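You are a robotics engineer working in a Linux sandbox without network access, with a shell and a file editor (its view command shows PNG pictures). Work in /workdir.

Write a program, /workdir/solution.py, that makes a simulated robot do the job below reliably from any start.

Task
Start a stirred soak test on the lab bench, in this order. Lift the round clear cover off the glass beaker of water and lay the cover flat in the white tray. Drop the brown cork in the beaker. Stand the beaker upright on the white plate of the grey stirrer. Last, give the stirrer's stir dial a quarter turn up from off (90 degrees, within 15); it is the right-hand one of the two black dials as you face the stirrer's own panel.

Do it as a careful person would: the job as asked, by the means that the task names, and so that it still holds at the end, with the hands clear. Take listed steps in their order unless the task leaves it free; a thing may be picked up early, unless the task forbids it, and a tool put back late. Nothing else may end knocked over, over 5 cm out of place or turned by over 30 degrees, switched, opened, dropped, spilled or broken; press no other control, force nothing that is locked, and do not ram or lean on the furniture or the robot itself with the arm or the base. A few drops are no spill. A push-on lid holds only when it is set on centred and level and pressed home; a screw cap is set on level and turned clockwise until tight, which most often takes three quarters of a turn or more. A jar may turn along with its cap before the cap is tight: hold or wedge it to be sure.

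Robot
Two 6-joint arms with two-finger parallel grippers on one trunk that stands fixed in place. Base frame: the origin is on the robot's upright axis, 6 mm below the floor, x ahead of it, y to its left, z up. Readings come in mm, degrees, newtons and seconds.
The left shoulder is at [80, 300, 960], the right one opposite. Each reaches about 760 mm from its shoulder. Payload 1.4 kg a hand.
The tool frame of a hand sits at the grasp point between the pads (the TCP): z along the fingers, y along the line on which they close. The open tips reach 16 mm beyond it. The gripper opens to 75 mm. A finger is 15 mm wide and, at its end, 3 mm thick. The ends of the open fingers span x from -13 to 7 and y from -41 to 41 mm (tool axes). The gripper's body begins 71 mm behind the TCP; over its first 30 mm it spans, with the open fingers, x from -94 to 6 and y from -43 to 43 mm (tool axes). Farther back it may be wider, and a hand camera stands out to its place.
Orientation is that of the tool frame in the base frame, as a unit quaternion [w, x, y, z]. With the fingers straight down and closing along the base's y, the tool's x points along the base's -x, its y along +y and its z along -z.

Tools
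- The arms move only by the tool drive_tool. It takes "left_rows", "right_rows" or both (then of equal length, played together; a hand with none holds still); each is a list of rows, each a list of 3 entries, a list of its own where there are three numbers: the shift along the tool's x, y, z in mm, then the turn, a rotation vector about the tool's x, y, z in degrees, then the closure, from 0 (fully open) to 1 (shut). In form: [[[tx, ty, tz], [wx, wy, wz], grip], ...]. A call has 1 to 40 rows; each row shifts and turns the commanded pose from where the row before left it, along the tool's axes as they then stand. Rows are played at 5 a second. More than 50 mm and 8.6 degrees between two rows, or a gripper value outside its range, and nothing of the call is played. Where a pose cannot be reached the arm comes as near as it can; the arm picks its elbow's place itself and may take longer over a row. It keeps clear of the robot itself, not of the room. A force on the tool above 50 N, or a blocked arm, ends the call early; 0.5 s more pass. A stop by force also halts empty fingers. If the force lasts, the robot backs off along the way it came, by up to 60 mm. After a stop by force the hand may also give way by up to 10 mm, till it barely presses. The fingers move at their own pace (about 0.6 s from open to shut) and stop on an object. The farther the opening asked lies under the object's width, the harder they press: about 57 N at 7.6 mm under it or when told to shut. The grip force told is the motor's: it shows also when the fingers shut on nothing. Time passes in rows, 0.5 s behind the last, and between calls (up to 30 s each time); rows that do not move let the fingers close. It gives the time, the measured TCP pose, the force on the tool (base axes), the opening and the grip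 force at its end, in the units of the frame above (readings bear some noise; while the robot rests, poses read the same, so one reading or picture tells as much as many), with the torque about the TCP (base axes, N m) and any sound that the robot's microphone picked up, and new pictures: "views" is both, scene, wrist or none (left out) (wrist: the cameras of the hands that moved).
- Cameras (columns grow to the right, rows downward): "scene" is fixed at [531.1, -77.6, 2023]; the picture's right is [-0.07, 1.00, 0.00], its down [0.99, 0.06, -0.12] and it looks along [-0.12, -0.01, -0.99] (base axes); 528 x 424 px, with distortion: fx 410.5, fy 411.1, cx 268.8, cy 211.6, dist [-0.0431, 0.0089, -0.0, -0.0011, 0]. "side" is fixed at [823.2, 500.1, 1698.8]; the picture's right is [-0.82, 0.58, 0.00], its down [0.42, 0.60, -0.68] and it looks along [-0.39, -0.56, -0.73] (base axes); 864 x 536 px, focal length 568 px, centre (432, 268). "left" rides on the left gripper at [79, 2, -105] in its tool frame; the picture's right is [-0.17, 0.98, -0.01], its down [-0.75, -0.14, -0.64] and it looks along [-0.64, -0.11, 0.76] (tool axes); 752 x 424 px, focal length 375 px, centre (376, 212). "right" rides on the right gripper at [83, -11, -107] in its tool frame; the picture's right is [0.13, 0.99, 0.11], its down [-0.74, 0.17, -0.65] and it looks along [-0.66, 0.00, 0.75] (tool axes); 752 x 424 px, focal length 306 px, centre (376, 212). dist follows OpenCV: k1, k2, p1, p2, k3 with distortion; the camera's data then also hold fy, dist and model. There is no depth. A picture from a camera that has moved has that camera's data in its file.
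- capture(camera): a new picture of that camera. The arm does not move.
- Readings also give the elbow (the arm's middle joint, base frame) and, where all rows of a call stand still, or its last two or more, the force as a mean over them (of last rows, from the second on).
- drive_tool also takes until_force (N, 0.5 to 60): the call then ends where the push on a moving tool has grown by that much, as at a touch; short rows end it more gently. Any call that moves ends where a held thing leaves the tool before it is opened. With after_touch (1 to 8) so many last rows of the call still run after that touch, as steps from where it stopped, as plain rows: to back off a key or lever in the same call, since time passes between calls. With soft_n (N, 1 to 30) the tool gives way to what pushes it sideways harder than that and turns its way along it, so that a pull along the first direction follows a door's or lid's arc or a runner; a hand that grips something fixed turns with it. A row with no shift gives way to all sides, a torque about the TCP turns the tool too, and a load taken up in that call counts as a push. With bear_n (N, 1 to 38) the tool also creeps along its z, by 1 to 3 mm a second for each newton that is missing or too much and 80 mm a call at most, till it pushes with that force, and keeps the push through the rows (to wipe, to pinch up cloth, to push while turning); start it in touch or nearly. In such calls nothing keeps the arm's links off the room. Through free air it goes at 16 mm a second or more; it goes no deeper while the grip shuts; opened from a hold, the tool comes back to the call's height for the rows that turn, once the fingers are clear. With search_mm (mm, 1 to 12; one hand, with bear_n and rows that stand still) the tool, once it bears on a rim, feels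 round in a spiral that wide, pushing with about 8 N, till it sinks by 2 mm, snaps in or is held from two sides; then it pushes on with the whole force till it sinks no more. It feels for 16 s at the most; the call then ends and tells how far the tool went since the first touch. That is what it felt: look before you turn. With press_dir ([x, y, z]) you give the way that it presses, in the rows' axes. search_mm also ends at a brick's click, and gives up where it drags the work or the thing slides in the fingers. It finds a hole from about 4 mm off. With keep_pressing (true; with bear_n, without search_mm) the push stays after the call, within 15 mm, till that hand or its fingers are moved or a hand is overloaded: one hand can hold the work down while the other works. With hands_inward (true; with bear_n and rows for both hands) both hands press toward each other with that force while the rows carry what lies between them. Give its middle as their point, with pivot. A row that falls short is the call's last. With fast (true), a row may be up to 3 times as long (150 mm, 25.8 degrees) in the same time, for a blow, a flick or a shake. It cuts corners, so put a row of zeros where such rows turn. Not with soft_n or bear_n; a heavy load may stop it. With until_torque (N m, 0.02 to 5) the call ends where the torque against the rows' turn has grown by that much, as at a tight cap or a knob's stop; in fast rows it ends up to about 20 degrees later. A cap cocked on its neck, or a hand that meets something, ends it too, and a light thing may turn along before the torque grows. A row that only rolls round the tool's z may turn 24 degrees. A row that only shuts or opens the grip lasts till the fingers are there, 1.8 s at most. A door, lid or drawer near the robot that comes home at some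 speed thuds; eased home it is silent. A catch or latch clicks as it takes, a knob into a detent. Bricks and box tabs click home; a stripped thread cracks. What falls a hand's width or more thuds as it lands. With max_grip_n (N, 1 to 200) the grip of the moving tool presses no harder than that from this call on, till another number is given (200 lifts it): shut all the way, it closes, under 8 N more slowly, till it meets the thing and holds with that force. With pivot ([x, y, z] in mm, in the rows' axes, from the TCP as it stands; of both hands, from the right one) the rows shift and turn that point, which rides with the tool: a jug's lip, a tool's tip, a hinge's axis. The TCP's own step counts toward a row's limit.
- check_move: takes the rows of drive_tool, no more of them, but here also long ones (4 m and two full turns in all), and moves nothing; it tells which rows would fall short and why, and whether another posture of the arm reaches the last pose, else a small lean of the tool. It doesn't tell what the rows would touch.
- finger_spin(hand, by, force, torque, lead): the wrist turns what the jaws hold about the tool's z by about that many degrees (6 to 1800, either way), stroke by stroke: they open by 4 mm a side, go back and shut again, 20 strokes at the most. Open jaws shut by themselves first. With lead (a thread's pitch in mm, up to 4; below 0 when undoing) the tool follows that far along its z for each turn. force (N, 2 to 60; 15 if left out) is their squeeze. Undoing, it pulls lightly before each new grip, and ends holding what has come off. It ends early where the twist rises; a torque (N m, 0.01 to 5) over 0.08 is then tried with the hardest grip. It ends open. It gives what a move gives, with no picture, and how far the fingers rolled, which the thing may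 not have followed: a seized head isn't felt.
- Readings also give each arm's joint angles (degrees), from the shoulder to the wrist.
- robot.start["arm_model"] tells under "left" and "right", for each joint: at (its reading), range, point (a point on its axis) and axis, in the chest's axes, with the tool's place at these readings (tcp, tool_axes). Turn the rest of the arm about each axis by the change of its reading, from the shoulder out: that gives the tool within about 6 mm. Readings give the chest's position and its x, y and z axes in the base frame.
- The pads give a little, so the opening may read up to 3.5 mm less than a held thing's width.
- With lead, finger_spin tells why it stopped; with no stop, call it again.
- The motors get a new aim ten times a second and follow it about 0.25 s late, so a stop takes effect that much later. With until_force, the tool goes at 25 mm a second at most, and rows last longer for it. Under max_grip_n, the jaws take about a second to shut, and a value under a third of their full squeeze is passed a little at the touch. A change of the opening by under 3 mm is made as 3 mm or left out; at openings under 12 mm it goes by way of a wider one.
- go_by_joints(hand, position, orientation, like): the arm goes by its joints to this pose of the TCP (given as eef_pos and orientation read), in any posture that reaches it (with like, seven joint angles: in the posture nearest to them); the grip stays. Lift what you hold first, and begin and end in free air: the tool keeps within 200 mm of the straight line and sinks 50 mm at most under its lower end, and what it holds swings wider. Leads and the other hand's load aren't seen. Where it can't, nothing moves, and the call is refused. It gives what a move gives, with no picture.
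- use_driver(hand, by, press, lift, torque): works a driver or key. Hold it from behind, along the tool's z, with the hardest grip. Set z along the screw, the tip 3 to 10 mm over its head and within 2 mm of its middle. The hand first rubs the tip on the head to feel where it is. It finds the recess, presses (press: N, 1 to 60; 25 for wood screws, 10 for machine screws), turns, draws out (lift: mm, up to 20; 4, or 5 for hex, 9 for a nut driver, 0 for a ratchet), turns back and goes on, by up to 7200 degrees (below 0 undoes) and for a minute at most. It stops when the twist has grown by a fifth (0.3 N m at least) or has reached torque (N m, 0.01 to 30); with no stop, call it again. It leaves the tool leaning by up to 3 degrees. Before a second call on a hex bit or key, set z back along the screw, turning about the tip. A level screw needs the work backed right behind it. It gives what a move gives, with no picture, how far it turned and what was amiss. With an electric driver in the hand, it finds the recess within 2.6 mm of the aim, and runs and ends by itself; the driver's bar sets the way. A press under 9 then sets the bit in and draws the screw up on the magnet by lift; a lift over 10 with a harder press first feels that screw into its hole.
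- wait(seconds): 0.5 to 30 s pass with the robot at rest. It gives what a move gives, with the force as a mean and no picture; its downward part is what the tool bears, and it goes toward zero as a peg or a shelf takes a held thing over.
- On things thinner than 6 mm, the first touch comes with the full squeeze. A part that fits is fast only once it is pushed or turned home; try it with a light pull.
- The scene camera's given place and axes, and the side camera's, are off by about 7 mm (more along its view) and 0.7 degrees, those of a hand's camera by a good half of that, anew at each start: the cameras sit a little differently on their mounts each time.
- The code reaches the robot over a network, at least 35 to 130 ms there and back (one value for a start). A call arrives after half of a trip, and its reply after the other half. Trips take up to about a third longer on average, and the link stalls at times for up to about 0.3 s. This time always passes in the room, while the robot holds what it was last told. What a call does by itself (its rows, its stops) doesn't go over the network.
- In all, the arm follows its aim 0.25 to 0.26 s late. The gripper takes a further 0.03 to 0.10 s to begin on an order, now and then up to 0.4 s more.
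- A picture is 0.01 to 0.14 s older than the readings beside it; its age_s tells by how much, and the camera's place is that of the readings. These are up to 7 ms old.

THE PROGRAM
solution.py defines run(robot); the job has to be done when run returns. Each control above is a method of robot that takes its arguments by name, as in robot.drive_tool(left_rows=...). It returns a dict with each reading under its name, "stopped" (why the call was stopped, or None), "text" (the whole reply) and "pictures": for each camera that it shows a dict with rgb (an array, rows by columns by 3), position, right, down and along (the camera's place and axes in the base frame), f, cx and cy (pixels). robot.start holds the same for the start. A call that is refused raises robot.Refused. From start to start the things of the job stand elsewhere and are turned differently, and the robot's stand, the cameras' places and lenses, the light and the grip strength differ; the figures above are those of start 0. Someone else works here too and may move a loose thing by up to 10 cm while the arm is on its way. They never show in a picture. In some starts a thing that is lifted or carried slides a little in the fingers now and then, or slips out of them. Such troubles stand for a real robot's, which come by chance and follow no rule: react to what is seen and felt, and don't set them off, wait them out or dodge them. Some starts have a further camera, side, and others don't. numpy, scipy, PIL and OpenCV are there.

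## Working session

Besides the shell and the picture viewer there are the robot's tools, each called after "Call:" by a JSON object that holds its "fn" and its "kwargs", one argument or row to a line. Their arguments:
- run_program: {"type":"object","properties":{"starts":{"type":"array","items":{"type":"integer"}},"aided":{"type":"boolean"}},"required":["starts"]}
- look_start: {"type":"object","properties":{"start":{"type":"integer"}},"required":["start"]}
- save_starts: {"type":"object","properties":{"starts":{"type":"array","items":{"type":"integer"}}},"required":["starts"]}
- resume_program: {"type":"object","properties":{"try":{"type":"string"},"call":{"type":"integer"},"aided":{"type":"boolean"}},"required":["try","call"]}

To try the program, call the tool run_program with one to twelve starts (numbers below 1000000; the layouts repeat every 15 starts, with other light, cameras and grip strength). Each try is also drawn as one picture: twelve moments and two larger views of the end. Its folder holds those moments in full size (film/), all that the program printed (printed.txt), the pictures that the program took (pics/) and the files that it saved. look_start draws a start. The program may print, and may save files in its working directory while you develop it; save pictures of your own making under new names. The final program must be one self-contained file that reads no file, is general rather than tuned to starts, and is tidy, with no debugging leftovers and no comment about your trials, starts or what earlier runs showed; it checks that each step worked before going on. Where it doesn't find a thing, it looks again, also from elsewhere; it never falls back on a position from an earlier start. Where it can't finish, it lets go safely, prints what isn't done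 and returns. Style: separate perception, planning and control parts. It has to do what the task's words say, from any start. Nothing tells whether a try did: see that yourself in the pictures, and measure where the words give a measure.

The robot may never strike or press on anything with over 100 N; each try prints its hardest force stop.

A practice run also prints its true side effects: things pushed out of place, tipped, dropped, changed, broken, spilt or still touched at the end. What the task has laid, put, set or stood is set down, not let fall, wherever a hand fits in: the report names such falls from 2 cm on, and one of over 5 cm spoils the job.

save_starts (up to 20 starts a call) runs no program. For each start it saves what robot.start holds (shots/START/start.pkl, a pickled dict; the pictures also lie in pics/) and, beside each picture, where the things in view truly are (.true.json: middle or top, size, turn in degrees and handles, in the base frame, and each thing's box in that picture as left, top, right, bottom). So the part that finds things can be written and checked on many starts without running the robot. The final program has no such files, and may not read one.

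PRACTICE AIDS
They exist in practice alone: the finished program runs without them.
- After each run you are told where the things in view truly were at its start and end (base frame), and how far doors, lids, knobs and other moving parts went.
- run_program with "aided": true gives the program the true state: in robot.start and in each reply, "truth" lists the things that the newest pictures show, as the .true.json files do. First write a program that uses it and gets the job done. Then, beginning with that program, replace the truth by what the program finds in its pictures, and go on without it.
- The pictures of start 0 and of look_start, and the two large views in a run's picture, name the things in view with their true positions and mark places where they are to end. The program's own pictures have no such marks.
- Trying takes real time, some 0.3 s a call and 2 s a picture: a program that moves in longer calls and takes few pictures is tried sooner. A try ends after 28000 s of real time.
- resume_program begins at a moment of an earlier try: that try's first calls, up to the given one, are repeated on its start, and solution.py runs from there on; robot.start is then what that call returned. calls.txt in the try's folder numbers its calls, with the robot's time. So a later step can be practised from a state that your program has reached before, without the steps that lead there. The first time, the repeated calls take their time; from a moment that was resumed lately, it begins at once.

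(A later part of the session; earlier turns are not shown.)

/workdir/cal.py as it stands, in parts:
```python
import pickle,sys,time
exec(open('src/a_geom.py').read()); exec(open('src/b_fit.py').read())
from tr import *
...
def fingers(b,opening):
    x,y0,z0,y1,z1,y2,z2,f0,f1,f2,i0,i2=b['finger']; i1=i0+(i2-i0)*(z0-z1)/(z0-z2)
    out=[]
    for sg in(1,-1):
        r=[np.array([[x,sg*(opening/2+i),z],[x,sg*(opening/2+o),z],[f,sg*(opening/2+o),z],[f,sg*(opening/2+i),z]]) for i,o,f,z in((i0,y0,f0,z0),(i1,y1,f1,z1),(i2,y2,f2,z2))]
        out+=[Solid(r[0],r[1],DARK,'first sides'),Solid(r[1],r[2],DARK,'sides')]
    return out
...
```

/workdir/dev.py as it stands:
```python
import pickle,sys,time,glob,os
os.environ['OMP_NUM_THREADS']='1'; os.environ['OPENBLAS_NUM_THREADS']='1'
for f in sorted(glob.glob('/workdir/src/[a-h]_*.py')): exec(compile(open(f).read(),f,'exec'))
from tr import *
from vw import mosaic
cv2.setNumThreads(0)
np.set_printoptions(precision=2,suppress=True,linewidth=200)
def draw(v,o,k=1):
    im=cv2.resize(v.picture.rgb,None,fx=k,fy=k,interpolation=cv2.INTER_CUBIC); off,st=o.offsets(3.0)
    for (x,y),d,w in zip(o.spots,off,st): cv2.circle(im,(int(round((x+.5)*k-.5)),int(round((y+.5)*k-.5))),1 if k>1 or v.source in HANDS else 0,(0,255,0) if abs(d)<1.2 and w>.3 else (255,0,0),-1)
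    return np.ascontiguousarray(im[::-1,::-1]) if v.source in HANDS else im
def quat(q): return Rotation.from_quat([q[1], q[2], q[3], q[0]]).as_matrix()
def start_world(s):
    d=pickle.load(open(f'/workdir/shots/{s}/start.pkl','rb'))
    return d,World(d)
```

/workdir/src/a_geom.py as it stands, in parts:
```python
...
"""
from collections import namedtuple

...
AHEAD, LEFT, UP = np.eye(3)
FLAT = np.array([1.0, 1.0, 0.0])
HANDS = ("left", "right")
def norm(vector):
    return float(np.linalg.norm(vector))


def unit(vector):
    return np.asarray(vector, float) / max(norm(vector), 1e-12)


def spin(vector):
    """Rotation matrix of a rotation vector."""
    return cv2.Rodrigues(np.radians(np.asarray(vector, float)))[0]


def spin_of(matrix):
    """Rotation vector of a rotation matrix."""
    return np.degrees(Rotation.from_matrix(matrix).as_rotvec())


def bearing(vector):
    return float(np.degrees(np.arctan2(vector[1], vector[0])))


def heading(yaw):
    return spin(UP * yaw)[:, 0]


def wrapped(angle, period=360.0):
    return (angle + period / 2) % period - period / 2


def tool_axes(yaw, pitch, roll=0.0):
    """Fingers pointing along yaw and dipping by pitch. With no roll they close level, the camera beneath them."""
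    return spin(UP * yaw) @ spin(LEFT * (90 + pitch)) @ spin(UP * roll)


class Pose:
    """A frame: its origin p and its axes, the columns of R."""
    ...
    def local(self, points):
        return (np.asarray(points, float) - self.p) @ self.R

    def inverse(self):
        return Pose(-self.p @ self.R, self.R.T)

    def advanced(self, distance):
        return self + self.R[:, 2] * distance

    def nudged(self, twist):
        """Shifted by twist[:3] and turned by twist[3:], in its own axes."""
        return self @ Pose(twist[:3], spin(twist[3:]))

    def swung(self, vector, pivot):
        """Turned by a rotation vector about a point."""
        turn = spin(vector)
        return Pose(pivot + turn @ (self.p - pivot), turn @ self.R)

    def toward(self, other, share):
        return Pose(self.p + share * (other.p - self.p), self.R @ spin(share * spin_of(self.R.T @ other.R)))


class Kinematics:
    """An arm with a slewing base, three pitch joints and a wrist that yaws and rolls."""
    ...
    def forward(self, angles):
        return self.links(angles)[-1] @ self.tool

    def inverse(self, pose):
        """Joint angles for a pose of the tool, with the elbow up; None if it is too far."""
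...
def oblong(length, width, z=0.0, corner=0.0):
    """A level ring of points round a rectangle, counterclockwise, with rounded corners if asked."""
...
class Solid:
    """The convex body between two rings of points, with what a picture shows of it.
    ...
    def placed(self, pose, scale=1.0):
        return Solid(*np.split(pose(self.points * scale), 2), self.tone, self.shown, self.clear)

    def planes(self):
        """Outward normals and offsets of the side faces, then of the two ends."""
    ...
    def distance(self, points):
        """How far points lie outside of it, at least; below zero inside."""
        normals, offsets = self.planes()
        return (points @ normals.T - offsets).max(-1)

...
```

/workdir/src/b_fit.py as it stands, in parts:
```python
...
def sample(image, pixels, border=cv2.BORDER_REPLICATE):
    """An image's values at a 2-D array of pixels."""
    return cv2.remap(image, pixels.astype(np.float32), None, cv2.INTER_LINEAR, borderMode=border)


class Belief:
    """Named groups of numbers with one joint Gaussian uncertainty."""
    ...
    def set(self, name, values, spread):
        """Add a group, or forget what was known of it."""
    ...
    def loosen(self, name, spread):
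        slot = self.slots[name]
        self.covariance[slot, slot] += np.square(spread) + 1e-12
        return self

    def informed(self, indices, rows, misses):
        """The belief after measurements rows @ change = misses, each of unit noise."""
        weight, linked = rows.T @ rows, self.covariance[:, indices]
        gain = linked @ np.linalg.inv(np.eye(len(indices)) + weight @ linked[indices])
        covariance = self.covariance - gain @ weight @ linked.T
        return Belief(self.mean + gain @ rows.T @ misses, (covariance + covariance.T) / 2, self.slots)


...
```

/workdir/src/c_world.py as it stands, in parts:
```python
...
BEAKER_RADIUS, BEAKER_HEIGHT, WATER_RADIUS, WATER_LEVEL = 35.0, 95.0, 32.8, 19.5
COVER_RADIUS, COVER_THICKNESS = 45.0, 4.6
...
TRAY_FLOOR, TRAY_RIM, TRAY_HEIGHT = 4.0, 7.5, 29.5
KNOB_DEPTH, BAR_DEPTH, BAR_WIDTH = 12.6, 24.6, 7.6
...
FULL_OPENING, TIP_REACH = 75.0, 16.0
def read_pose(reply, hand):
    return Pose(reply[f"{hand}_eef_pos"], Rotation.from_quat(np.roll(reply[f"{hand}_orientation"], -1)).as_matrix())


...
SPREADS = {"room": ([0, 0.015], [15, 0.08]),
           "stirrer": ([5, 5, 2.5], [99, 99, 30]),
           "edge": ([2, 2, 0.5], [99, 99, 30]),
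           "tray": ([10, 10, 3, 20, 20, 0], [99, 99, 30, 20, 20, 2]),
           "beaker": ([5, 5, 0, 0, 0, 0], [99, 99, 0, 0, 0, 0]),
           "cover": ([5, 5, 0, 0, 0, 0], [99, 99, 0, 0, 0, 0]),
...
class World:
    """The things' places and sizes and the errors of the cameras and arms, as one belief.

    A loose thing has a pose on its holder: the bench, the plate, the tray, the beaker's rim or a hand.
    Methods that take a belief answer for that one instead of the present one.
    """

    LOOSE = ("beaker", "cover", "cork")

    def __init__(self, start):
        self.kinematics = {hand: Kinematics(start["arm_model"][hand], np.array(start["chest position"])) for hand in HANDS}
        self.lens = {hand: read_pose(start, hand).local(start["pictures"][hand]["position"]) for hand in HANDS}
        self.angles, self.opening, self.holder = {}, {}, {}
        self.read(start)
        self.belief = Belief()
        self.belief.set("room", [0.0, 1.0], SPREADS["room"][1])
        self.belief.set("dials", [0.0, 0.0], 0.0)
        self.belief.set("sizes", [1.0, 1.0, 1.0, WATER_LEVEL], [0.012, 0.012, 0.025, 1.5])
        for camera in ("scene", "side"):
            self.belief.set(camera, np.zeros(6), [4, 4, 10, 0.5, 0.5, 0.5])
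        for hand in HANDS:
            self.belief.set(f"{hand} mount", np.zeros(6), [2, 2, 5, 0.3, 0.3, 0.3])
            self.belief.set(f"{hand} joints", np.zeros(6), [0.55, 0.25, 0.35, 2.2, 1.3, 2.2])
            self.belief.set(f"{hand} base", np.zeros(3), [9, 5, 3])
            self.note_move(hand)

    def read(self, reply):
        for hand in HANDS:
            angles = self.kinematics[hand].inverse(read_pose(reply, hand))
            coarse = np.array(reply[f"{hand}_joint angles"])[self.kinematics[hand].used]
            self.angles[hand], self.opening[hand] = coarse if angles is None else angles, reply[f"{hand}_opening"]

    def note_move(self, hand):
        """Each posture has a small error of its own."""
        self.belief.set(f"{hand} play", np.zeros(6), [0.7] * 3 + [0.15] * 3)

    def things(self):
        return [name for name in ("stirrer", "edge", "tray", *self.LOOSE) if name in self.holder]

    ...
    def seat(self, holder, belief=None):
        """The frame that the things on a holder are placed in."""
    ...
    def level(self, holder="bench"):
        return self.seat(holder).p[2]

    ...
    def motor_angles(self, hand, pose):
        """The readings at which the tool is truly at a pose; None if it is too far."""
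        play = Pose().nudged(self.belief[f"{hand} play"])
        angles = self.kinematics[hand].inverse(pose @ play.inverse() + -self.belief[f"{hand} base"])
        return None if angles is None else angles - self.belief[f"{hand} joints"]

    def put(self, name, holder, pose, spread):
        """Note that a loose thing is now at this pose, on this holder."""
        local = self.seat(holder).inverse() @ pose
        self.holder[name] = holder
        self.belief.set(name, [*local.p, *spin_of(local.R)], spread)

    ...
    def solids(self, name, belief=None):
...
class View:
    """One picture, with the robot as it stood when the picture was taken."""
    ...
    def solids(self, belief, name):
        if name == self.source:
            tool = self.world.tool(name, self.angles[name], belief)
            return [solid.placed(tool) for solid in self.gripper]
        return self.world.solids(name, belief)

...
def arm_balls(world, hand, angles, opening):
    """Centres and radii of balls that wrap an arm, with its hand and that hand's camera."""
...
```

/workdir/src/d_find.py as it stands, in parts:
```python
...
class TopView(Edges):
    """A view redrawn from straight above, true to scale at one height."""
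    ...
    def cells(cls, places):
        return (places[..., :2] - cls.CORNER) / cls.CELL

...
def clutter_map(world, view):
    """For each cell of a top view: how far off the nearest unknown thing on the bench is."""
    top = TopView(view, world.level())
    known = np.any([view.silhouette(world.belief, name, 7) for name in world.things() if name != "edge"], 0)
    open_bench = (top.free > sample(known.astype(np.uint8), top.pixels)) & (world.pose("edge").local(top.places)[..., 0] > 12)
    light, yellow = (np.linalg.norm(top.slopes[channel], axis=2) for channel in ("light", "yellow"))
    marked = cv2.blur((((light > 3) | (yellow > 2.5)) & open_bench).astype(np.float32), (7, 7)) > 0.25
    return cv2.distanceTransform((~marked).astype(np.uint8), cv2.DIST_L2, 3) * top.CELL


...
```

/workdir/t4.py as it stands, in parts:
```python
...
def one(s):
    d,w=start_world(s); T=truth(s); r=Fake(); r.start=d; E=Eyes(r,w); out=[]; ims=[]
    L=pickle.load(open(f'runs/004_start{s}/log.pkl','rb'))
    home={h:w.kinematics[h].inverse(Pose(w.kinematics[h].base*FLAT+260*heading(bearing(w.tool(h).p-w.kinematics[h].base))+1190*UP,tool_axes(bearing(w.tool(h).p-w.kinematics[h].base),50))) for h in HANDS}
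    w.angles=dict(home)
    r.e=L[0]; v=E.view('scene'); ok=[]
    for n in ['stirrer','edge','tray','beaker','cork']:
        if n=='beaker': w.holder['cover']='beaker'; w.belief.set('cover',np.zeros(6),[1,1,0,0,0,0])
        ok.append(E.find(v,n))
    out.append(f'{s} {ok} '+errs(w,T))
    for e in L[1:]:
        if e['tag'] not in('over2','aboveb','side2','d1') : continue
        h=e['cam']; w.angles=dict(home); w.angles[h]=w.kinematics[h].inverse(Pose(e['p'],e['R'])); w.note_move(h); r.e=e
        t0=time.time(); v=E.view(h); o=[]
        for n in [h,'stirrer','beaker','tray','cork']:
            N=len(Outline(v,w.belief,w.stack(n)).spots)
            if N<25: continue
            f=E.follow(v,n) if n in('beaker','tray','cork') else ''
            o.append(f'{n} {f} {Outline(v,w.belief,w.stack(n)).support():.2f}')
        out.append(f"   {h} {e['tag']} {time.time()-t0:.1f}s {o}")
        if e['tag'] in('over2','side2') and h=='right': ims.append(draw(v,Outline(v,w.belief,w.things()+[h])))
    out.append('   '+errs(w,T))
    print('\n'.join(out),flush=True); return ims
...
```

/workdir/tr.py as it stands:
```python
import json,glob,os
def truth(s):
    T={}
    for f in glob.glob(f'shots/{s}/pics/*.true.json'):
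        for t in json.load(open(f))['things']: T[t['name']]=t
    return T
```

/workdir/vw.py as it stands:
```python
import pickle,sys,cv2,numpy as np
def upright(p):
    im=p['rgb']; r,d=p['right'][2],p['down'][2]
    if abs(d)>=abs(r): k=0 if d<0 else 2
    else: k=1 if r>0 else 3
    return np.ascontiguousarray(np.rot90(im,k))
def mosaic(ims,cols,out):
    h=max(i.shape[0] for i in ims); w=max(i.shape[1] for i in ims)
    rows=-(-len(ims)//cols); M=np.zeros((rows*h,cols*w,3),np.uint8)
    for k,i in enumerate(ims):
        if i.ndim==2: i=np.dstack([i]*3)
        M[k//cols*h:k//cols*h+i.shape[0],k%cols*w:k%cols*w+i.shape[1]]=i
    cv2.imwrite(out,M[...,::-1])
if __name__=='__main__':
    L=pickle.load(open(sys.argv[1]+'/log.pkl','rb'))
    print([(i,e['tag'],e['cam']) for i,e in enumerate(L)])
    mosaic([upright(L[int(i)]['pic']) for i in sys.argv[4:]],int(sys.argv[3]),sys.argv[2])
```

View /workdir/v/a.png

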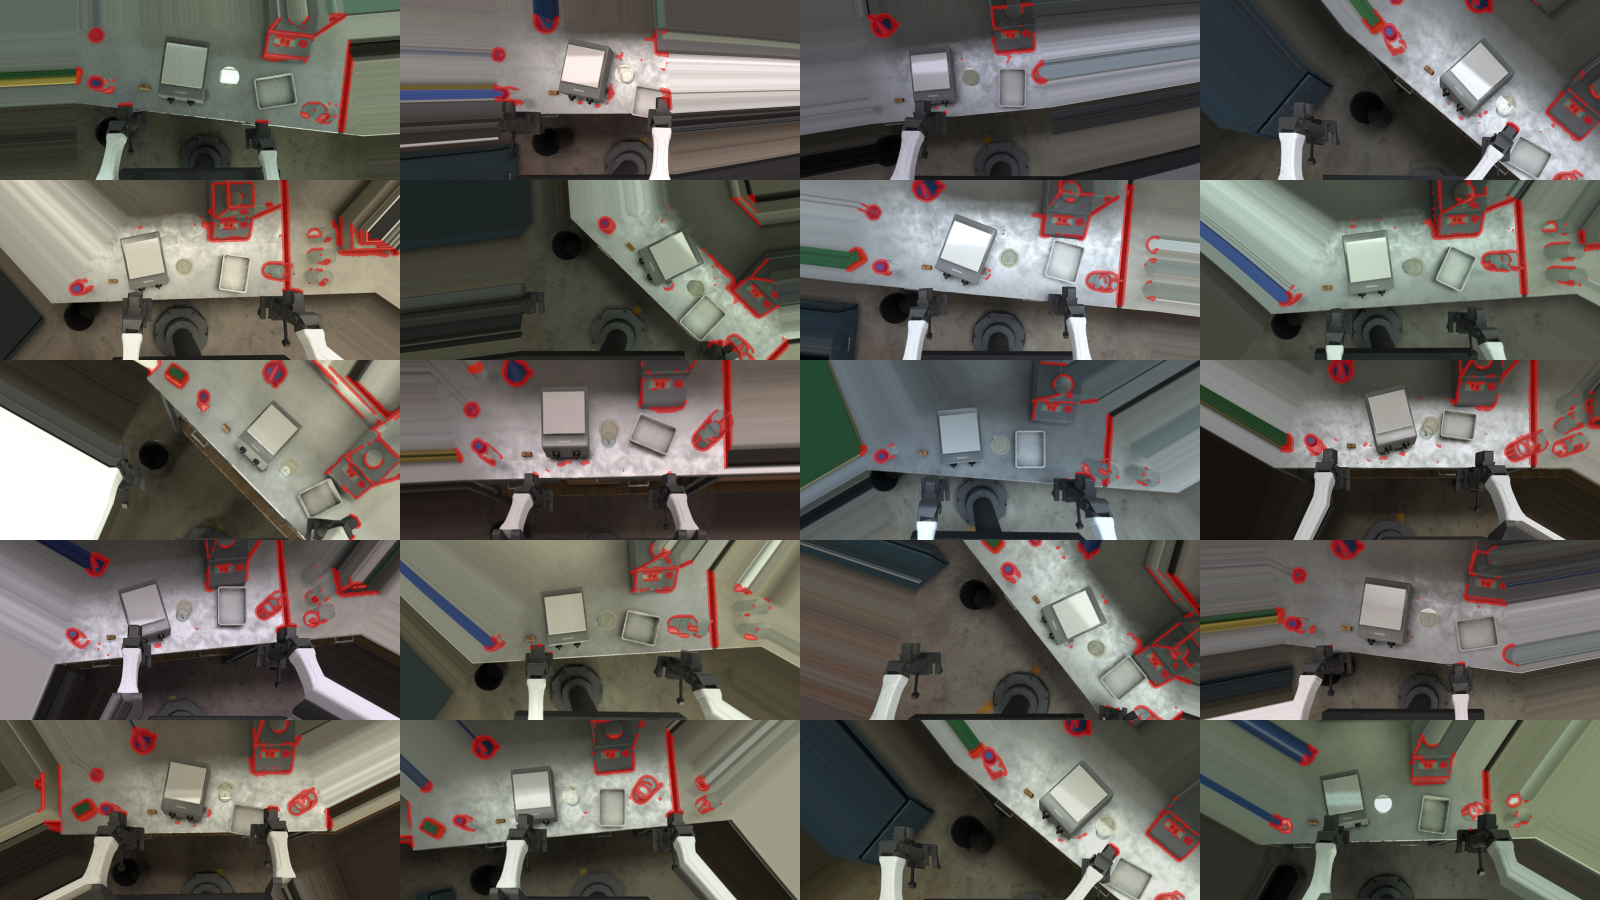

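```bash
cd /workdir && python3 - <<'E'
p='src/d_find.py'; s=open(p).read()
s=s.replace('''    return cv2.distanceTransform((~marked)''','''    marked &= cv2.blur(marked.astype(np.float32), (25, 25)) > 0.2
    return cv2.distanceTransform((~marked)''')
open(p,'w').write(s)
p='src/b_fit.py'; s=open(p).read()
s=s.replace('''    def informed(self''','''    def fade(self, name, kept, spread):
        """Let a group drift back toward zero with this spread, keeping a share of what it was."""
        slot = self.slots[name]
        self.mean[slot] *= kept
        self.covariance[slot, :] *= kept
        self.covariance[:, slot] *= kept
        self.loosen(name, np.sqrt(1 - kept ** 2) * np.asarray(spread))

    def informed(self''')
open(p,'w').write(s)
p='src/c_world.py'; s=open(p).read()
a=s.index('    def __init__(self, start):'); b=s.index('    def things(self)')
s=s[:a]+'''    def __init__(self, start):
        self.kinematics = {hand: Kinematics(start["arm_model"][hand], np.array(start["chest position"])) for hand in HANDS}
        self.lens = {hand: read_pose(start, hand).local(start["pictures"][hand]["position"]) for hand in HANDS}
        self.angles, self.opening, self.holder, self.clutter = {}, {}, {}, None
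        self.belief = Belief()
        self.belief.set("room", [0.0, 1.0], SPREADS["room"][1])
        self.belief.set("dials", [0.0, 0.0], 0.0)
        self.belief.set("sizes", [1.0, 1.0, 1.0, WATER_LEVEL], [0.012, 0.012, 0.025, 1.5])
        for camera in ("scene", "side"):
            self.belief.set(camera, np.zeros(6), [4, 4, 10, 0.5, 0.5, 0.5])
        for hand in HANDS:
            self.belief.set(f"{hand} mount", np.zeros(6), [2, 2, 5, 0.3, 0.3, 0.3])
            self.belief.set(f"{hand} joints", np.zeros(6), [0.55, 0.25, 0.35, 2.2, 1.3, 2.2])
            self.belief.set(f"{hand} base", np.zeros(3), [9, 5, 3])
            self.belief.set(f"{hand} play", np.zeros(6), self.PLAY)
        self.read(start)

    def read(self, reply):
        """Take in the robot's readings. The tool's pose gives the joint angles more finely than they are told."""
        for hand in HANDS:
            angles = self.kinematics[hand].inverse(read_pose(reply, hand))
            if angles is None:
                angles = np.array(reply[f"{hand}_joint angles"])[self.kinematics[hand].used]
            self.belief.fade(f"{hand} play", np.exp(-norm(angles - self.angles.get(hand, angles)) / 40), self.PLAY)
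            self.angles[hand], self.opening[hand] = angles, reply[f"{hand}_opening"]

'''+s[b:]
s=s.replace('''    LOOSE = ("beaker", "cover", "cork")
''','''    LOOSE = ("beaker", "cover", "cork")
    PLAY = [0.7] * 3 + [0.15] * 3  # the error of the tool's pose that is each posture's own
''')
open(p,'w').write(s)
E
cat > src/e_plan.py <<'E'
# ======================================================================================================
# Planning: grasps, and ways to them that keep clear of things
# ======================================================================================================

HOME = np.array([0.0, -25.0, 105.0, 75.0, 90.0, 0.0])
CLUTTER_HEIGHT, TRAVEL_HEIGHT = 180.0, 240.0
PINCH_OPENING, LAY_OPENING, DIAL_OPENING = 26.0, 16.0, 26.0

Plan = namedtuple("Plan", "cost hand poses")


class Setback(Exception):
    """A step didn't go as planned."""


def posture(world, hand, pose):
    """Motor angles for a pose, short of the joints' limits and of a straight elbow; None if there are none."""
    angles, limits = world.motor_angles(hand, pose), world.kinematics[hand].limits
    if angles is None or np.any(angles < limits[:, 0] + 3) or np.any(angles > limits[:, 1] - 3) or angles[2] < 30:
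        return None
    return angles


def azimuth(world, hand, point):
    return bearing(point - world.kinematics[hand].base)


def hull(world, name):
    """Convex bodies that wrap a thing."""
    if name == "edge":
        return [Solid(oblong(1000, 4000, -900), oblong(1000, 4000)).placed(world.pose(name) @ Pose(500 * AHEAD))]
    if name == "tray":
        length, width, height = world.belief[name][3:]
        inner, outer = oblong(length, width), oblong(length + 2 * TRAY_RIM, width + 2 * TRAY_RIM)
        walls = [np.array([inner[side - 1], outer[side - 1], outer[side], inner[side]]) for side in range(4)]
        return [Solid(wall, wall + height * UP).placed(world.pose(name)) for wall in walls]
    return world.solids(name)[2:] if name == "stirrer" else world.solids(name)[:1]


class Surroundings:
    """What an arm and its load have to keep clear of."""

    def __init__(self, world, hand, opening=None, ignored=()):
        self.world, self.hand = world, hand
        self.opening = world.opening[hand] if opening is None else opening
        names = [name for name in world.things() if name not in ignored]
        self.planes = [solid.planes() for name in names if world.holder[name] != hand for solid in hull(world, name)]
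        held = [solid.points[::4] for name in names if world.holder[name] == hand for solid in hull(world, name)]
        self.load = world.tool(hand).local(np.vstack([np.zeros((0, 3)), *held]))
        other, = set(HANDS) - {hand}
        self.other_arm = arm_balls(world, other, world.angles[other], world.opening[other])

    def cost(self, angles, least_margin=2.0):
        """Nothing for a posture with room to spare, 100 and more for one that touches something."""
        world = self.world
        centres, radii = arm_balls(world, self.hand, angles, self.opening)
        tool = world.tool(self.hand, angles)
        centres, radii = np.vstack([centres, tool(self.load)]), np.r_[radii, np.zeros(len(self.load))]
        gaps = [(centres @ normals.T - offsets).max(1) for normals, offsets in self.planes]
        gaps.append((np.linalg.norm(centres[:, None] - self.other_arm[0], axis=2) - self.other_arm[1]).min(1) - 20)
        margins = np.clip(0.2 * np.linalg.norm(centres - tool.p, axis=1), least_margin, 30)
        cost = 100 * np.max(np.maximum(1 - (np.min(gaps, 0) - radii) / margins, 0)) ** 2
        if world.clutter is not None:
            beside = sample(world.clutter, TopView.cells(centres)[None])[0]
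            gap = np.min(np.maximum(beside, centres[:, 2] - world.level() - CLUTTER_HEIGHT) - radii)
            cost += 0.5 * max(25 - gap, 0)
        return cost


def choose(world, plans, task, opening=None, ignored=()):
    """The cheapest plan that is in reach and touches nothing, counting its tightest pass."""
    surroundings = {hand: Surroundings(world, hand, opening, ignored) for hand in HANDS}
    chosen = Plan(np.inf, None, None)
    for plan in sorted(plans, key=lambda plan: plan.cost):
        if plan.cost >= chosen.cost:
            break
        postures = list(takewhile(lambda angles: angles is not None, (posture(world, plan.hand, pose) for pose in plan.poses)))
        if len(postures) == len(plan.poses):
            tightest = max(surroundings[plan.hand].cost(angles) for angles in postures)
            cost = plan.cost + tightest + max(0.0, 50 - min(angles[2] for angles in postures))
            if tightest < 100 and cost < chosen.cost:
                chosen = plan._replace(cost=cost)
    if chosen.hand is None:
        raise Setback(f"no hand has the reach and the room to {task}")
    return chosen


def sweep(kinematics, waypoints, stride=25.0, swing=5.5):
    """Postures along straight lines in joint space, no farther apart at the tool than a stride and a swing."""
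    path = []
    for start, end in zip(waypoints, waypoints[1:]):
        poses = [kinematics.forward(angles) for angles in np.linspace(start, end, 5)]
        steps = [a.inverse() @ b for a, b in zip(poses, poses[1:])]
        count = 1 + int(4 * max(max(norm(step.p) / stride, norm(spin_of(step.R)) / swing) for step in steps))
        path.extend(np.linspace(start, end, count + 1)[1:])
    return path


def raised(world, hand, angles):
    """A list of the posture, if any, that holds the tool as these angles do but above the things on the bench."""
    tool = world.tool(hand, angles)
    lift, inward = max(world.level() + TRAVEL_HEIGHT - tool.p[2], 0) * UP, -heading(azimuth(world, hand, tool.p))
    options = [posture(world, hand, tool + (lift + back * inward)) for back in range(0, 200, 20)]
    return [option for option in options if option is not None][:1]


def route(world, hand, goal):
    """Postures that lead to a goal, directly or by a detour above the bench."""
    start, surroundings = world.angles[hand], Surroundings(world, hand)
    detours = product(([], raised(world, hand, start)), ([], [HOME]), ([], raised(world, hand, goal)))
    paths = [sweep(world.kinematics[hand], [start, *sum(detour, []), goal]) for detour in detours]
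    return min(paths, key=lambda path: sum(1 + surroundings.cost(angles, 25.0) for angles in path))


def line(world, hand, poses, stride):
    """Postures that take the tool along straight lines through poses."""
    path, poses = [], [world.tool(hand), *poses]
    for start, end in zip(poses, poses[1:]):
        count = 1 + int(max(norm(end.p - start.p) / stride, norm(spin_of(start.R.T @ end.R)) / 4))
        path += [world.motor_angles(hand, start.toward(end, share)) for share in np.linspace(0, 1, count + 1)[1:]]
    if any(angles is None for angles in path):
        raise Setback(f"the {hand} arm can't reach along a line")
    return path


def plan_vantage(world, point, hands=HANDS, distance=330.0):
    """A pose above the bench from which a hand's camera sees a point, past the open fingers."""
    plans = []
    for hand, pitch, away, swerve in product(hands, range(80, 20, -5), (0, 40, 80, 140, 200), (0, 20, -20)):
        axes = tool_axes(azimuth(world, hand, point) + swerve, pitch)
        sight = spin(LEFT * -22)[:, 2] * (distance + away)
        pose = Pose(point - axes @ (world.lens[hand] + sight), axes)
        if pose.p[2] > world.level() + 150 and norm(FLAT * (pose.p - world.kinematics[hand].base)) > 190:
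            plans.append(Plan((80 - pitch) / 2 + away / 8 + abs(swerve) / 3, hand, [pose, pose + -30 * UP]))
    return choose(world, plans, "look at the bench", FULL_OPENING)


def plan_pinch(world, hands=HANDS):
    """Pinch the cover's overhang between level fingers."""
    cover, scale = world.pose("cover"), world.scale("cover")
    middle = world.pose("beaker").p * FLAT + (cover.p[2] + COVER_THICKNESS * scale / 2 + 0.5) * UP
    standoff = BEAKER_RADIUS * world.scale("beaker") + 2.0 + TIP_REACH
    tray, plans = world.pose("tray").p, []
    for hand, swerve, roll in product(hands, range(-50, 51, 10), (90, -90)):
        pinch = Pose(middle, tool_axes(azimuth(world, hand, middle) + swerve, 0, roll)).advanced(-standoff)
        strain = max(norm(FLAT * (tray - world.kinematics[hand].base)) - 600, 0)
        plans.append(Plan(abs(swerve) / 4 + strain / 2, hand, [pinch, pinch.advanced(-70), pinch + 40 * UP]))
    return choose(world, plans, "pinch the cover", PINCH_OPENING, ("cover", "beaker"))


def plan_lay(world, hand):
    """Poses that bring the cover's far edge to the tray's floor, lower its near edge on a finger, and slip away."""
    scale, floor = world.scale("cover"), world.pose("tray").p * FLAT + world.level("tray") * UP
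    radius, plans = COVER_RADIUS * scale, []
    held = world.tool(hand).local(world.solids("cover")[0].points)
    for swerve, roll, pitch in product(range(-50, 51, 10), (90, -90), (22, 26, 30)):
        yaw = azimuth(world, hand, floor) + swerve
        axes = tool_axes(yaw, pitch, roll)
        rim = held @ axes.T
        middle = rim.mean(0) * FLAT + rim[:, 2].min() * UP - radius * (1 - np.cos(np.radians(pitch))) * heading(yaw)
        touch = Pose(floor - middle, axes)
        tip = touch([0, -np.sign(axes[2, 1]) * LAY_OPENING / 2, TIP_REACH])
        for steeper, height in ((20, 10), (20, 16), (10, 22)):
            drop = max(tip[2] - floor[2] - height, 0)
            lowered = touch.swung(steeper * heading(yaw + 90), tip) + -drop * (UP + 0.25 * heading(yaw))
            cost = abs(swerve) / 4 + pitch + height + abs(roll - np.sign(world.tool(hand).R[2, 1]) * 90)
            plans.append(Plan(cost, hand, [touch, lowered, lowered.advanced(-40), touch + 70 * UP]))
    return choose(world, plans, "lay the cover in the tray", LAY_OPENING, ("cover",))


def plan_cork_grasp(world):
    """Take the lying cork by its ends, or else by its sides."""
    cork, plans = world.pose("cork"), []
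    for hand, quarter, pitch in product(HANDS, (0, 90, 180, 270), range(35, 110, 5)):
        axes = tool_axes(bearing(cork.R[:, 0]) + quarter, pitch)
        grasp = Pose(cork.p - axes @ [-1.0, 0.0, 9.0], axes)
        strain = max(norm(FLAT * (world.pose("beaker").p - world.kinematics[hand].base)) - 650, 0)
        plans.append(Plan(abs(pitch - 65) / 3 + strain / 3, hand, [grasp, grasp.advanced(-70), grasp + 40 * UP]))
    return choose(world, plans, "take the cork", FULL_OPENING, ("cork",))


def plan_drop(world, hand):
    """Hold the cork just over the middle of the beaker's mouth."""
    mouth, held, plans = world.seat("beaker").p, world.belief["cork"][:3], []
    for swerve, pitch, roll, height in product((0, 15, -15), range(-10, 60, 5), (0, 45, -45), (16, 24, 36)):
        axes = tool_axes(azimuth(world, hand, mouth) + swerve, pitch, roll)
        release = Pose(mouth + height * UP - axes @ held, axes)
        cost = abs(swerve) / 3 + abs(pitch - 45) / 4 + abs(roll) / 3 + height
        plans.append(Plan(cost, hand, [release, release.advanced(-50) + 20 * UP]))
    return choose(world, plans, "hold the cork over the beaker", FULL_OPENING, ("cork",))


def set_down_poses(world, hand, held, place):
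    """Costs and poses of a hand that stand the beaker, held at a pose in the tool frame, at or near a place."""
    yaw = azimuth(world, hand, place)
    for swerve, nearer in product((0, 15, -15, 30, -30), (0, 10, 20)):
        turn = spin(UP * (yaw + swerve - bearing(held.R[2])))
        yield abs(swerve) / 4 + nearer / 2, Pose(place - nearer * heading(yaw), turn) @ held.inverse()


def plan_beaker_grasp(world, place):
    """Grip the beaker's body from the side, high up, such that the same hand can stand it at a place."""
    beaker, scale, plans = world.pose("beaker"), world.scale("beaker"), []
    radius = BEAKER_RADIUS * scale
    depth = 14.0 if 2 * radius < FULL_OPENING - 4 else -np.sqrt(max(radius ** 2 - (FULL_OPENING / 2 - 0.5) ** 2, 0))
    for hand, swerve, pitch in product(HANDS, range(-40, 41, 10), range(6, 32, 4)):
        axes = tool_axes(azimuth(world, hand, beaker.p) + swerve, pitch)
        grasp = Pose(beaker.p + (BEAKER_HEIGHT * scale - 20) * UP, axes).advanced(depth - TIP_REACH)
        for cost, stand in set_down_poses(world, hand, grasp.inverse() @ beaker, place):
            poses = [grasp, grasp.advanced(-70), stand, stand + 25 * UP]
            plans.append(Plan(cost + abs(swerve) / 4 + abs(pitch - 18) / 2, hand, poses))
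    return choose(world, plans, "carry the beaker", FULL_OPENING, ("beaker",))


def plan_set_down(world, hand, place):
    held = Pose().nudged(world.belief["beaker"])
    plans = [Plan(cost, hand, [stand, stand + 25 * UP, stand.advanced(-70)])
             for cost, stand in set_down_poses(world, hand, held, place)]
    return choose(world, plans, "set the beaker down", FULL_OPENING, ("beaker",))


def plan_dial(world, angle):
    """Grip the stir dial's bar and swing the hand clockwise round the dial's axis by an angle."""
    dial, scale, plans = world.dial(), world.scale(), []
    for hand, flip, tilt in product(HANDS, (0, 180), range(-40, 51, 10)):
        axes = dial.R @ spin(UP * flip) @ spin(LEFT * (180 + tilt))
        corner = 7.5 * abs(np.sin(np.radians(tilt)))
        tips = dial.advanced(KNOB_DEPTH * scale + 2.0 + corner).p
        grasp = Pose(tips, axes).advanced(-TIP_REACH)
        poses = [grasp.swung(-share * angle * dial.R[:, 2], dial.p) for share in np.linspace(0, 1, 5)]
        plans.append(Plan(abs(tilt) / 4, hand, poses + [grasp.advanced(-60), poses[-1].advanced(-60)]))
    return choose(world, plans, "turn the stir dial", DIAL_OPENING)


E
cat > src/f_control.py <<'E'
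# ======================================================================================================
# Control: moving soft, sticky arms to true poses
# ======================================================================================================

class Arm:
    """Drives one arm. Friction makes each joint trail its aim, so the aim is set that far ahead."""

    TRAIL = np.array([0.3, 0.65, 0.42, 0.45, 0.45, 0.42])

    def __init__(self, robot, world, hand):
        self.robot, self.world, self.hand, self.kinematics = robot, world, hand, world.kinematics[hand]
        self.aim, self.closure = world.angles[hand], 0.0
        self.rising, self.falling = self.TRAIL.copy(), -self.TRAIL

    @property
    def tool(self):
        return self.world.tool(self.hand)

    @property
    def opening(self):
        return self.world.opening[self.hand]

    def drive(self, aims):
        """Send the motors through aims, and let them come to rest."""
        poses = [self.kinematics.forward(aim) for aim in [self.aim, *sweep(self.kinematics, [self.aim, *aims], 45, 8), aims[-1]]]
        steps = [a.inverse() @ b for a, b in zip(poses, poses[1:])]
        rows = [[step.p.tolist(), spin_of(step.R).tolist(), self.closure] for step in steps]
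        for first in range(0, len(rows), 40):
            reply = self.robot.drive_tool(**{f"{self.hand}_rows": rows[first:first + 40]})
            self.world.read(reply)
            if reply["stopped"] or "out of reach" in reply["text"]:
                self.aim = self.world.angles[self.hand]
                raise Setback(f"the {self.hand} arm stopped short ({reply['stopped'] or 'out of reach'})")
        self.aim = aims[-1]

    def follow(self, postures):
        """Go through postures, and learn how far the joints trailed."""
        aims, last, sense = [self.aim], self.world.angles[self.hand], np.zeros(6)
        for angles in postures:
            moving = np.abs(angles - last) > 0.02
            last, sense = np.where(moving, angles, last), np.where(moving, np.sign(angles - last), sense)
            aims.append(np.where(moving, angles + np.where(sense > 0, self.rising, self.falling), aims[-1]))
        self.drive(aims[1:])
        trail = self.aim - self.world.angles[self.hand]
        surprise = np.abs(sense) * np.clip(trail - np.where(sense > 0, self.rising, self.falling), -0.6, 0.6)
        self.rising += surprise * np.where(sense > 0, 0.7, 0.2)
        self.falling += surprise * np.where(sense < 0, 0.7, 0.2)

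    def travel(self, pose):
        goal = self.world.motor_angles(self.hand, pose)
        if goal is None:
            raise Setback(f"the {self.hand} arm can't reach its goal")
        self.follow(route(self.world, self.hand, goal))

    def slide(self, *poses, stride=10.0):
        self.follow(line(self.world, self.hand, poses, stride))

    def settle(self, pose, tolerance=1.0):
        """Come to a nearby pose precisely. The light wrist joints alone take up a small miss across the fingers."""
        self.slide(pose, stride=5.0)
        for _ in range(6):
            miss, angles = self.tool.local(pose.p), self.world.angles[self.hand]
            if norm(miss) < tolerance:
                return
            wrist = np.eye(6)[3:5]
            rates = np.transpose([self.tool.local(self.world.tool(self.hand, angles + joint).p) for joint in wrist])
            trim = np.linalg.lstsq(rates, miss, rcond=None)[0]
            if norm(trim) < 1.5 and norm(miss - rates @ trim) < 0.7 * tolerance:
                self.follow([angles + trim @ wrist])
            else:
                self.slide(pose, stride=5.0)
        if norm(self.tool.p - pose.p) > 3 * tolerance:
            raise Setback(f"the {self.hand} hand didn't get to its place")

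    def grip(self, opening):
        self.closure = float(np.clip(1 - opening / FULL_OPENING, 0, 1))
        self.drive([self.aim] * 3)

    def rise(self):
        """From the starting posture, straight up and in toward the shoulder, then home."""
        tool, base = self.tool, self.kinematics.base
        self.slide(Pose(base * FLAT + 230 * unit(FLAT * (tool.p - base)) + max(tool.p[2], base[2] + 80) * UP, tool.R), stride=25)
        angles = self.world.angles[self.hand]
        self.follow(sweep(self.kinematics, [angles, np.r_[angles[0], HOME[1:]], HOME]))

    def park(self):
        if norm(self.world.angles[self.hand] - HOME) > 5:
            self.follow(route(self.world, self.hand, HOME))


E
sed -i 's/^from collections import namedtuple$/from collections import namedtuple\nfrom itertools import product, takewhile/' src/a_geom.py
cat >> dev.py <<'E'
def saved_world(s):
    d,w=start_world(s); m,c,sl,w.holder=pickle.load(open(f'/workdir/shots/{s}/world.pkl','rb')); w.belief=Belief(m,c,sl)
    w.clutter=clutter_map(w,View(w,'scene',d['pictures']['scene'])); w.angles={h:HOME for h in HANDS}
    return w
E
cat > t8.py <<'E'
from dev import *
import multiprocessing as mp
def one(s):
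    w=saved_world(s); out=[s]
    def show(n,f,*a):
        t0=time.time()
        try: p=f(w,*a)
        except Setback as e: out.append(f'{n} NONE'); return
        P=p.poses[0]; z=P.R[:,2]
        out.append(f"{n} {p.hand[0]} c{p.cost:.0f} y{wrapped(bearing(z)-azimuth(w,p.hand,P.p)):.0f} p{-np.degrees(np.arcsin(z[2])):.0f} r{np.degrees(np.arcsin(np.clip(P.R[2,1],-1,1))):.0f}"+(f' {time.time()-t0:.1f}s' if time.time()-t0>1 else '')+' |'); return p
    def hold(p,n):
        w.angles[p.hand]=w.motor_angles(p.hand,p.poses[0]); w.put(n,p.hand,w.pose(n),1)
    p=show('pinch',plan_pinch); hold(p,'cover'); show('lay',plan_lay,p.hand); del w.holder['cover']; w.angles[p.hand]=HOME
    p=show('cork',plan_cork_grasp)
    if p: hold(p,'cork'); show('drop',plan_drop,p.hand); w.angles[p.hand]=HOME
    del w.holder['cork']
    place=w.pose('stirrer').p*FLAT+w.level('plate')*UP
    show('beaker',plan_beaker_grasp,place); w.put('beaker','plate',Pose(place),0); show('dial',plan_dial,90)
    print(*out,flush=True)
w=saved_world(0); print(w.tool('left').p,w.tool('left').R[:,2])
with mp.Pool(2) as P: P.map(one,range(15))
E
time python3 t8.py
```

```text
[ 260.91  299.94 1064.39] [ 0.42 -0.   -0.91]
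2 pinch r c7 y0 p-0 r-90 | lay r c40 y-0 p30 r-60 | cork l c66 y-20 p70 r0 | drop l c20 y-0 p45 r0 | beaker l c11 y20 p30 r0 | dial NONE
0 pinch r c2 y-11 p-0 r90 | lay r c62 y-0 p30 r60 | cork l c95 y-4 p55 r0 | drop l c46 y15 p5 r0 | beaker l c48 y10 p14 r0 | dial NONE
3 pinch r c0 y0 p-0 r-90 | lay r c41 y-0 p30 r-60 | cork NONE beaker r c15 y0 p22 r0 1.1s | dial NONE
4 pinch r c2 y-11 p-0 r-90 | lay r c42 y0 p30 r-60 | cork l c61 y-14 p75 r0 | drop l c19 y0 p45 r0 | beaker l c14 y30 p30 r0 1.1s | dial r c91 y-37 p-1 r0 |
1 pinch r c5 y0 p-0 r-90 | lay r c43 y-0 p26 r-64 | cork l c114 y12 p65 r0 | drop l c59 y15 p10 r0 | beaker r c77 y-30 p18 r0 2.4s | dial NONE
6 pinch r c0 y0 p-0 r-90 | lay r c46 y-21 p30 r-60 | cork l c91 y-15 p45 r0 | drop l c30 y-0 p20 r0 | beaker l c19 y0 p18 r0 1.3s | dial NONE
5 pinch r c50 y44 p-0 r90 | lay r c47 y-22 p30 r60 | cork NONE beaker r c19 y30 p26 r0 2.4s | dial l c99 y-17 p-1 r0 |
7 pinch r c0 y0 p-0 r-90 | lay r c42 y0 p26 r-64 | cork l c41 y-1 p75 r0 | drop l c34 y15 p25 r0 | beaker l c10 y31 p22 r0 | dial NONE
10 pinch r c4 y0 p-0 r-90 | lay r c44 y0 p30 r-60 | cork l c65 y-13 p65 r0 | drop l c26 y0 p35 r0 | beaker l c12 y30 p26 r0 | dial NONE
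12 pinch r c32 y0 p-0 r-90 | lay r c42 y0 p30 r-60 | cork l c67 y-11 p70 r0 | drop l c21 y-0 p40 r0 | beaker l c13 y30 p26 r0 1.0s | dial r c89 y-29 p-11 r0 |
11 pinch r c27 y0 p-0 r90 | lay r c46 y0 p30 r60 | cork l c120 y5 p60 r0 | drop l c53 y15 p10 r0 | beaker NONE dial NONE
14 pinch r c15 y44 p-0 r90 | lay r c42 y0 p30 r60 | cork NONE beaker r c8 y-10 p30 r0 | dial NONE
13 pinch r c0 y0 p-0 r-90 | lay r c46 y0 p30 r-60 | cork l c76 y-1 p75 r0 | drop l c33 y15 p30 r0 | beaker l c12 y20 p30 r0 | dial NONEmultiprocessing.pool.RemoteTraceback: 
"""
Traceback (most recent call last):
  File "/workdir/t8.py", line 13, in one
    p=show('pinch',plan_pinch); hold(p,'cover'); show('lay',plan_lay,p.hand); del w.holder['cover']; w.angles[p.hand]=HOME
                                ~~~~^^^^^^^^^^^
  File "/workdir/t8.py", line 12, in hold
    w.angles[p.hand]=w.motor_angles(p.hand,p.poses[0]); w.put(n,p.hand,w.pose(n),1)
                                    ^^^^^^
AttributeError: 'NoneType' object has no attribute 'hand'
"""

The above exception was the direct cause of the following exception:

Traceback (most recent call last):
  File "/workdir/t8.py", line 21, in <module>
    with mp.Pool(2) as P: P.map(one,range(15))
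                          ~~~~~^^^^^^^^^^^^^^^
AttributeError: 'NoneType' object has no attribute 'hand'

real	0m10.447s
user	0m19.814s
sys	0m0.270s
```

```bash
cd /workdir && python3 - <<'E'
p='src/e_plan.py'; s=open(p).read()
a=s.index('    def cost(self, angles'); b=s.index('def choose')
s=s[:a]+'''    def cost(self, angles, least_margin=2.0):
        """Nothing for a posture with room to spare, and over TOUCH for one that touches something."""
        world = self.world
        centres, radii = arm_balls(world, self.hand, angles, self.opening)
        tool = world.tool(self.hand, angles)
        centres, radii = np.vstack([centres, tool(self.load)]), np.r_[radii, np.zeros(len(self.load))]
        to_other_arm = np.linalg.norm(centres[:, None] - self.other_arm[0], axis=2) - self.other_arm[1] - 20
        gaps = np.array([(centres @ normals.T - offsets).max(1) for normals, offsets in self.planes] + [to_other_arm.min(1)]) - radii
        margins = np.clip(0.2 * (TIP_REACH - tool.local(centres)[:, 2]), least_margin, 25)
        cost = 60 * np.sum(np.maximum(1 - gaps / margins, 0).max(1) ** 2) + TOUCH * (gaps.min() < 0)
        if world.clutter is not None:
            beside = sample(world.clutter, TopView.cells(centres)[None])[0]
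            gap = np.min(np.maximum(beside, centres[:, 2] - world.level() - CLUTTER_HEIGHT) - radii)
            cost += 0.5 * max(25 - gap, 0)
        return cost


'''+s[b:]
s=s.replace("if tightest < 100 and","if tightest < TOUCH and").replace("PINCH_OPENING, LAY","TOUCH = 1000.0\nPINCH_OPENING, LAY",1)
s=s.replace("HOME = np.array([0.0, -25.0, 105.0, 75.0, 90.0, 0.0])","HOME = np.array([0.0, -36.0, 112.0, 79.0, 90.0, 0.0])")
open(p,'w').write(s)
E
cat >> dev.py <<'E'
def why(w,f,*a):
    """closest-to-feasible candidates of a planning call"""
    def ch(world,plans,task,opening=None,ignored=()):
        R=[]
        for p in plans:
            qs=[posture(w,p.hand,x) for x in p.poses]
            if any(q is None for q in qs): continue
            worst=(99,)
            for k,q in enumerate(qs):
                c,r=arm_balls(w,p.hand,q,opening)
                for n in w.things():
                    if n in ignored or w.holder[n]==p.hand: continue
                    for j,sd in enumerate(hull(w,n)):
                        g=sd.distance(c)-r; i=g.argmin(); worst=min(worst,(round(g[i],1),n,j,'pose',k,w.tool(p.hand,q).local(c[i]).round().tolist()))
            z=p.poses[0].R[:,2]; R.append((worst,p.hand,round(p.cost),round(wrapped(bearing(z)-azimuth(w,p.hand,p.poses[0].p))),round(-np.degrees(np.arcsin(z[2]))),qs[0].round().tolist()))
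        print(task,len(R),'of',len(plans),'reachable')
        for r in sorted(R,reverse=True)[:3]: print('   ',r)
    g=f.__globals__; old=g['choose']; g['choose']=ch; f(w,*a); g['choose']=old
E
python3 -c "
from dev import *
w=saved_world(0); print(w.tool('left').p,w.kinematics['left'].inverse(Pose([260,300,1150],tool_axes(0,65))))
for s in (8,9): why(saved_world(s),plan_pinch)
for s in (3,5,14): why(saved_world(s),plan_cork_grasp)
for s in (1,11):
    w=saved_world(s); del w.holder['cover']; why(w,plan_beaker_grasp,w.pose('stirrer').p*FLAT+w.level('plate')*UP)
for s in (0,1,2,3,7,11):
    w=saved_world(s); del w.holder['cover'],w.holder['beaker']; print(s,w.pose('edge').local(w.dial().p)); why(w,plan_dial,90)
" 2>&1 | sed 's/np.float64//g'
```

```text
[ 209.66  299.94 1054.56] [ -0.01 -14.68  75.72  93.96  89.99  -0.01]
pinch the cover 0 of 44 reachable
pinch the cover 42 of 44 reachable
    (((44.1), 'tray', 0, 'pose', 0, [7.0, 27.0, -28.0]), 'right', 6, -11, 0, [35.0, 30.0, 109.0, -49.0, 111.0, -90.0])
    (((44.1), 'tray', 0, 'pose', 0, [7.0, -27.0, -28.0]), 'right', 4, 0, 0, [18.0, 28.0, 114.0, -51.0, 84.0, 90.0])
    (((44.1), 'tray', 0, 'pose', 0, [-8.0, 27.0, -28.0]), 'right', 4, 0, 0, [30.0, 28.0, 114.0, -51.0, 96.0, -90.0])
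take the cork 0 of 120 reachable
take the cork 0 of 120 reachable
take the cork 0 of 120 reachable
carry the beaker 501 of 1890 reachable
    (((11.2), 'edge', 0, 'pose', 0, [83.0, -6.0, -114.0]), 'right', 24, -40, 18, [25.0, 49.0, 77.0, -9.0, 137.0, 21.0])
    (((11.2), 'edge', 0, 'pose', 0, [83.0, -6.0, -114.0]), 'right', 24, -40, 18, [25.0, 49.0, 77.0, -9.0, 137.0, 21.0])
    (((11.2), 'edge', 0, 'pose', 0, [83.0, -6.0, -114.0]), 'right', 21, -30, 18, [23.0, 45.0, 86.0, -18.0, 126.0, 14.0])
carry the beaker 92 of 1890 reachable
    (((-11.2), 'edge', 0, 'pose', 0, [89.0, 3.0, -119.0]), 'left', 20, 10, 10, [37.0, 75.0, 35.0, -9.0, 102.0, 2.0])
    (((-11.2), 'edge', 0, 'pose', 0, [89.0, 3.0, -119.0]), 'left', 20, 10, 10, [37.0, 75.0, 35.0, -9.0, 102.0, 2.0])
    (((-11.2), 'edge', 0, 'pose', 0, [89.0, 3.0, -119.0]), 'left', 18, 0, 10, [35.0, 73.0, 38.0, -11.0, 90.0, 0.0])
0 [ 75.5  -43.2   50.89]
turn the stir dial 10 of 40 reachable
    (((-1.5), 'stirrer', 3, 'pose', 4, [3.0, 16.0, 15.0]), 'left', 10, 22, 49, [33.0, 30.0, 68.0, 44.0, 106.0, 19.0])
    (((-1.5), 'stirrer', 3, 'pose', 4, [3.0, 16.0, 15.0]), 'left', 8, 22, 39, [35.0, 22.0, 86.0, 24.0, 111.0, 17.0])
    (((-1.5), 'stirrer', 3, 'pose', 4, [3.0, -16.0, 15.0]), 'right', 8, -45, 39, [46.0, 45.0, 46.0, 52.0, 129.0, 40.0])
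1 [ 69.44 -16.82  45.9 ]
turn the stir dial 10 of 40 reachable
    (((-0.0), 'stirrer', 3, 'pose', 3, [3.0, -16.0, 15.0]), 'right', 0, -48, 9, [50.0, 47.0, 97.0, -36.0, 151.0, 16.0])
    (((-0.0), 'stirrer', 3, 'pose', 3, [3.0, -16.0, 15.0]), 'left', 0, 18, 9, [37.0, 34.0, 125.0, -60.0, 116.0, 4.0])
    (((-0.1), 'stirrer', 3, 'pose', 3, [3.0, -16.0, 15.0]), 'left', 2, 18, 19, [37.0, 29.0, 120.0, -38.0, 114.0, 8.0])
2 [ 75.47 -44.41  45.18]
turn the stir dial 5 of 40 reachable
    (((-0.1), 'stirrer', 3, 'pose', 3, [-2.0, 16.0, 15.0]), 'left', 12, 11, 59, [7.0, 25.0, 99.0, 26.0, 96.0, 11.0])
    (((-0.1), 'stirrer', 3, 'pose', 3, [-2.0, 16.0, 15.0]), 'left', 10, 11, 49, [8.0, 19.0, 112.0, 8.0, 99.0, 10.0])
    (((-0.1), 'stirrer', 3, 'pose', 3, [-2.0, 16.0, 15.0]), 'left', 2, 11, 19, [11.0, 19.0, 142.0, -52.0, 105.0, 5.0])
3 [ 77.41 -30.05  51.81]
turn the stir dial 9 of 40 reachable
    (((-1.8), 'stirrer', 3, 'pose', 4, [3.0, 16.0, 15.0]), 'right', 5, -50, 29, [18.0, 8.0, 103.0, 31.0, 143.0, 46.0])
    (((-1.8), 'stirrer', 3, 'pose', 4, [3.0, 16.0, 15.0]), 'left', 0, 7, 9, [56.0, 56.0, 52.0, -10.0, 99.0, 1.0])
    (((-1.8), 'stirrer', 3, 'pose', 4, [-2.0, 16.0, 15.0]), 'right', 12, -49, 59, [7.0, 22.0, 71.0, 68.0, 115.0, 50.0])
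7 [ 88.51 -55.13  50.27]
turn the stir dial 9 of 40 reachable
    (((-1.3), 'stirrer', 3, 'pose', 4, [3.0, 16.0, 15.0]), 'left', 5, 34, 29, [38.0, 10.0, 111.0, 7.0, 129.0, 26.0])
    (((-1.3), 'stirrer', 3, 'pose', 4, [-2.0, -16.0, 15.0]), 'right', 8, -36, 39, [51.0, 40.0, 60.0, 37.0, 122.0, 30.0])
    (((-1.3), 'stirrer', 3, 'pose', 4, [-2.0, -16.0, 15.0]), 'right', 5, -36, 29, [53.0, 34.0, 78.0, 16.0, 128.0, 26.0])
11 [106.65 -78.26  46.22]
turn the stir dial 9 of 40 reachable
    (((-0.1), 'stirrer', 3, 'pose', 3, [3.0, -16.0, 15.0]), 'right', 2, -13, -1, [32.0, 47.0, 112.0, -70.0, 109.0, -0.0])
    (((-0.1), 'stirrer', 3, 'pose', 3, [3.0, -16.0, 15.0]), 'right', 0, -13, 9, [32.0, 41.0, 109.0, -51.0, 108.0, 3.0])
    (((-0.1), 'stirrer', 3, 'pose', 3, [3.0, -16.0, 15.0]), 'left', 2, 46, -1, [46.0, 60.0, 83.0, -56.0, 149.0, -2.0])
```

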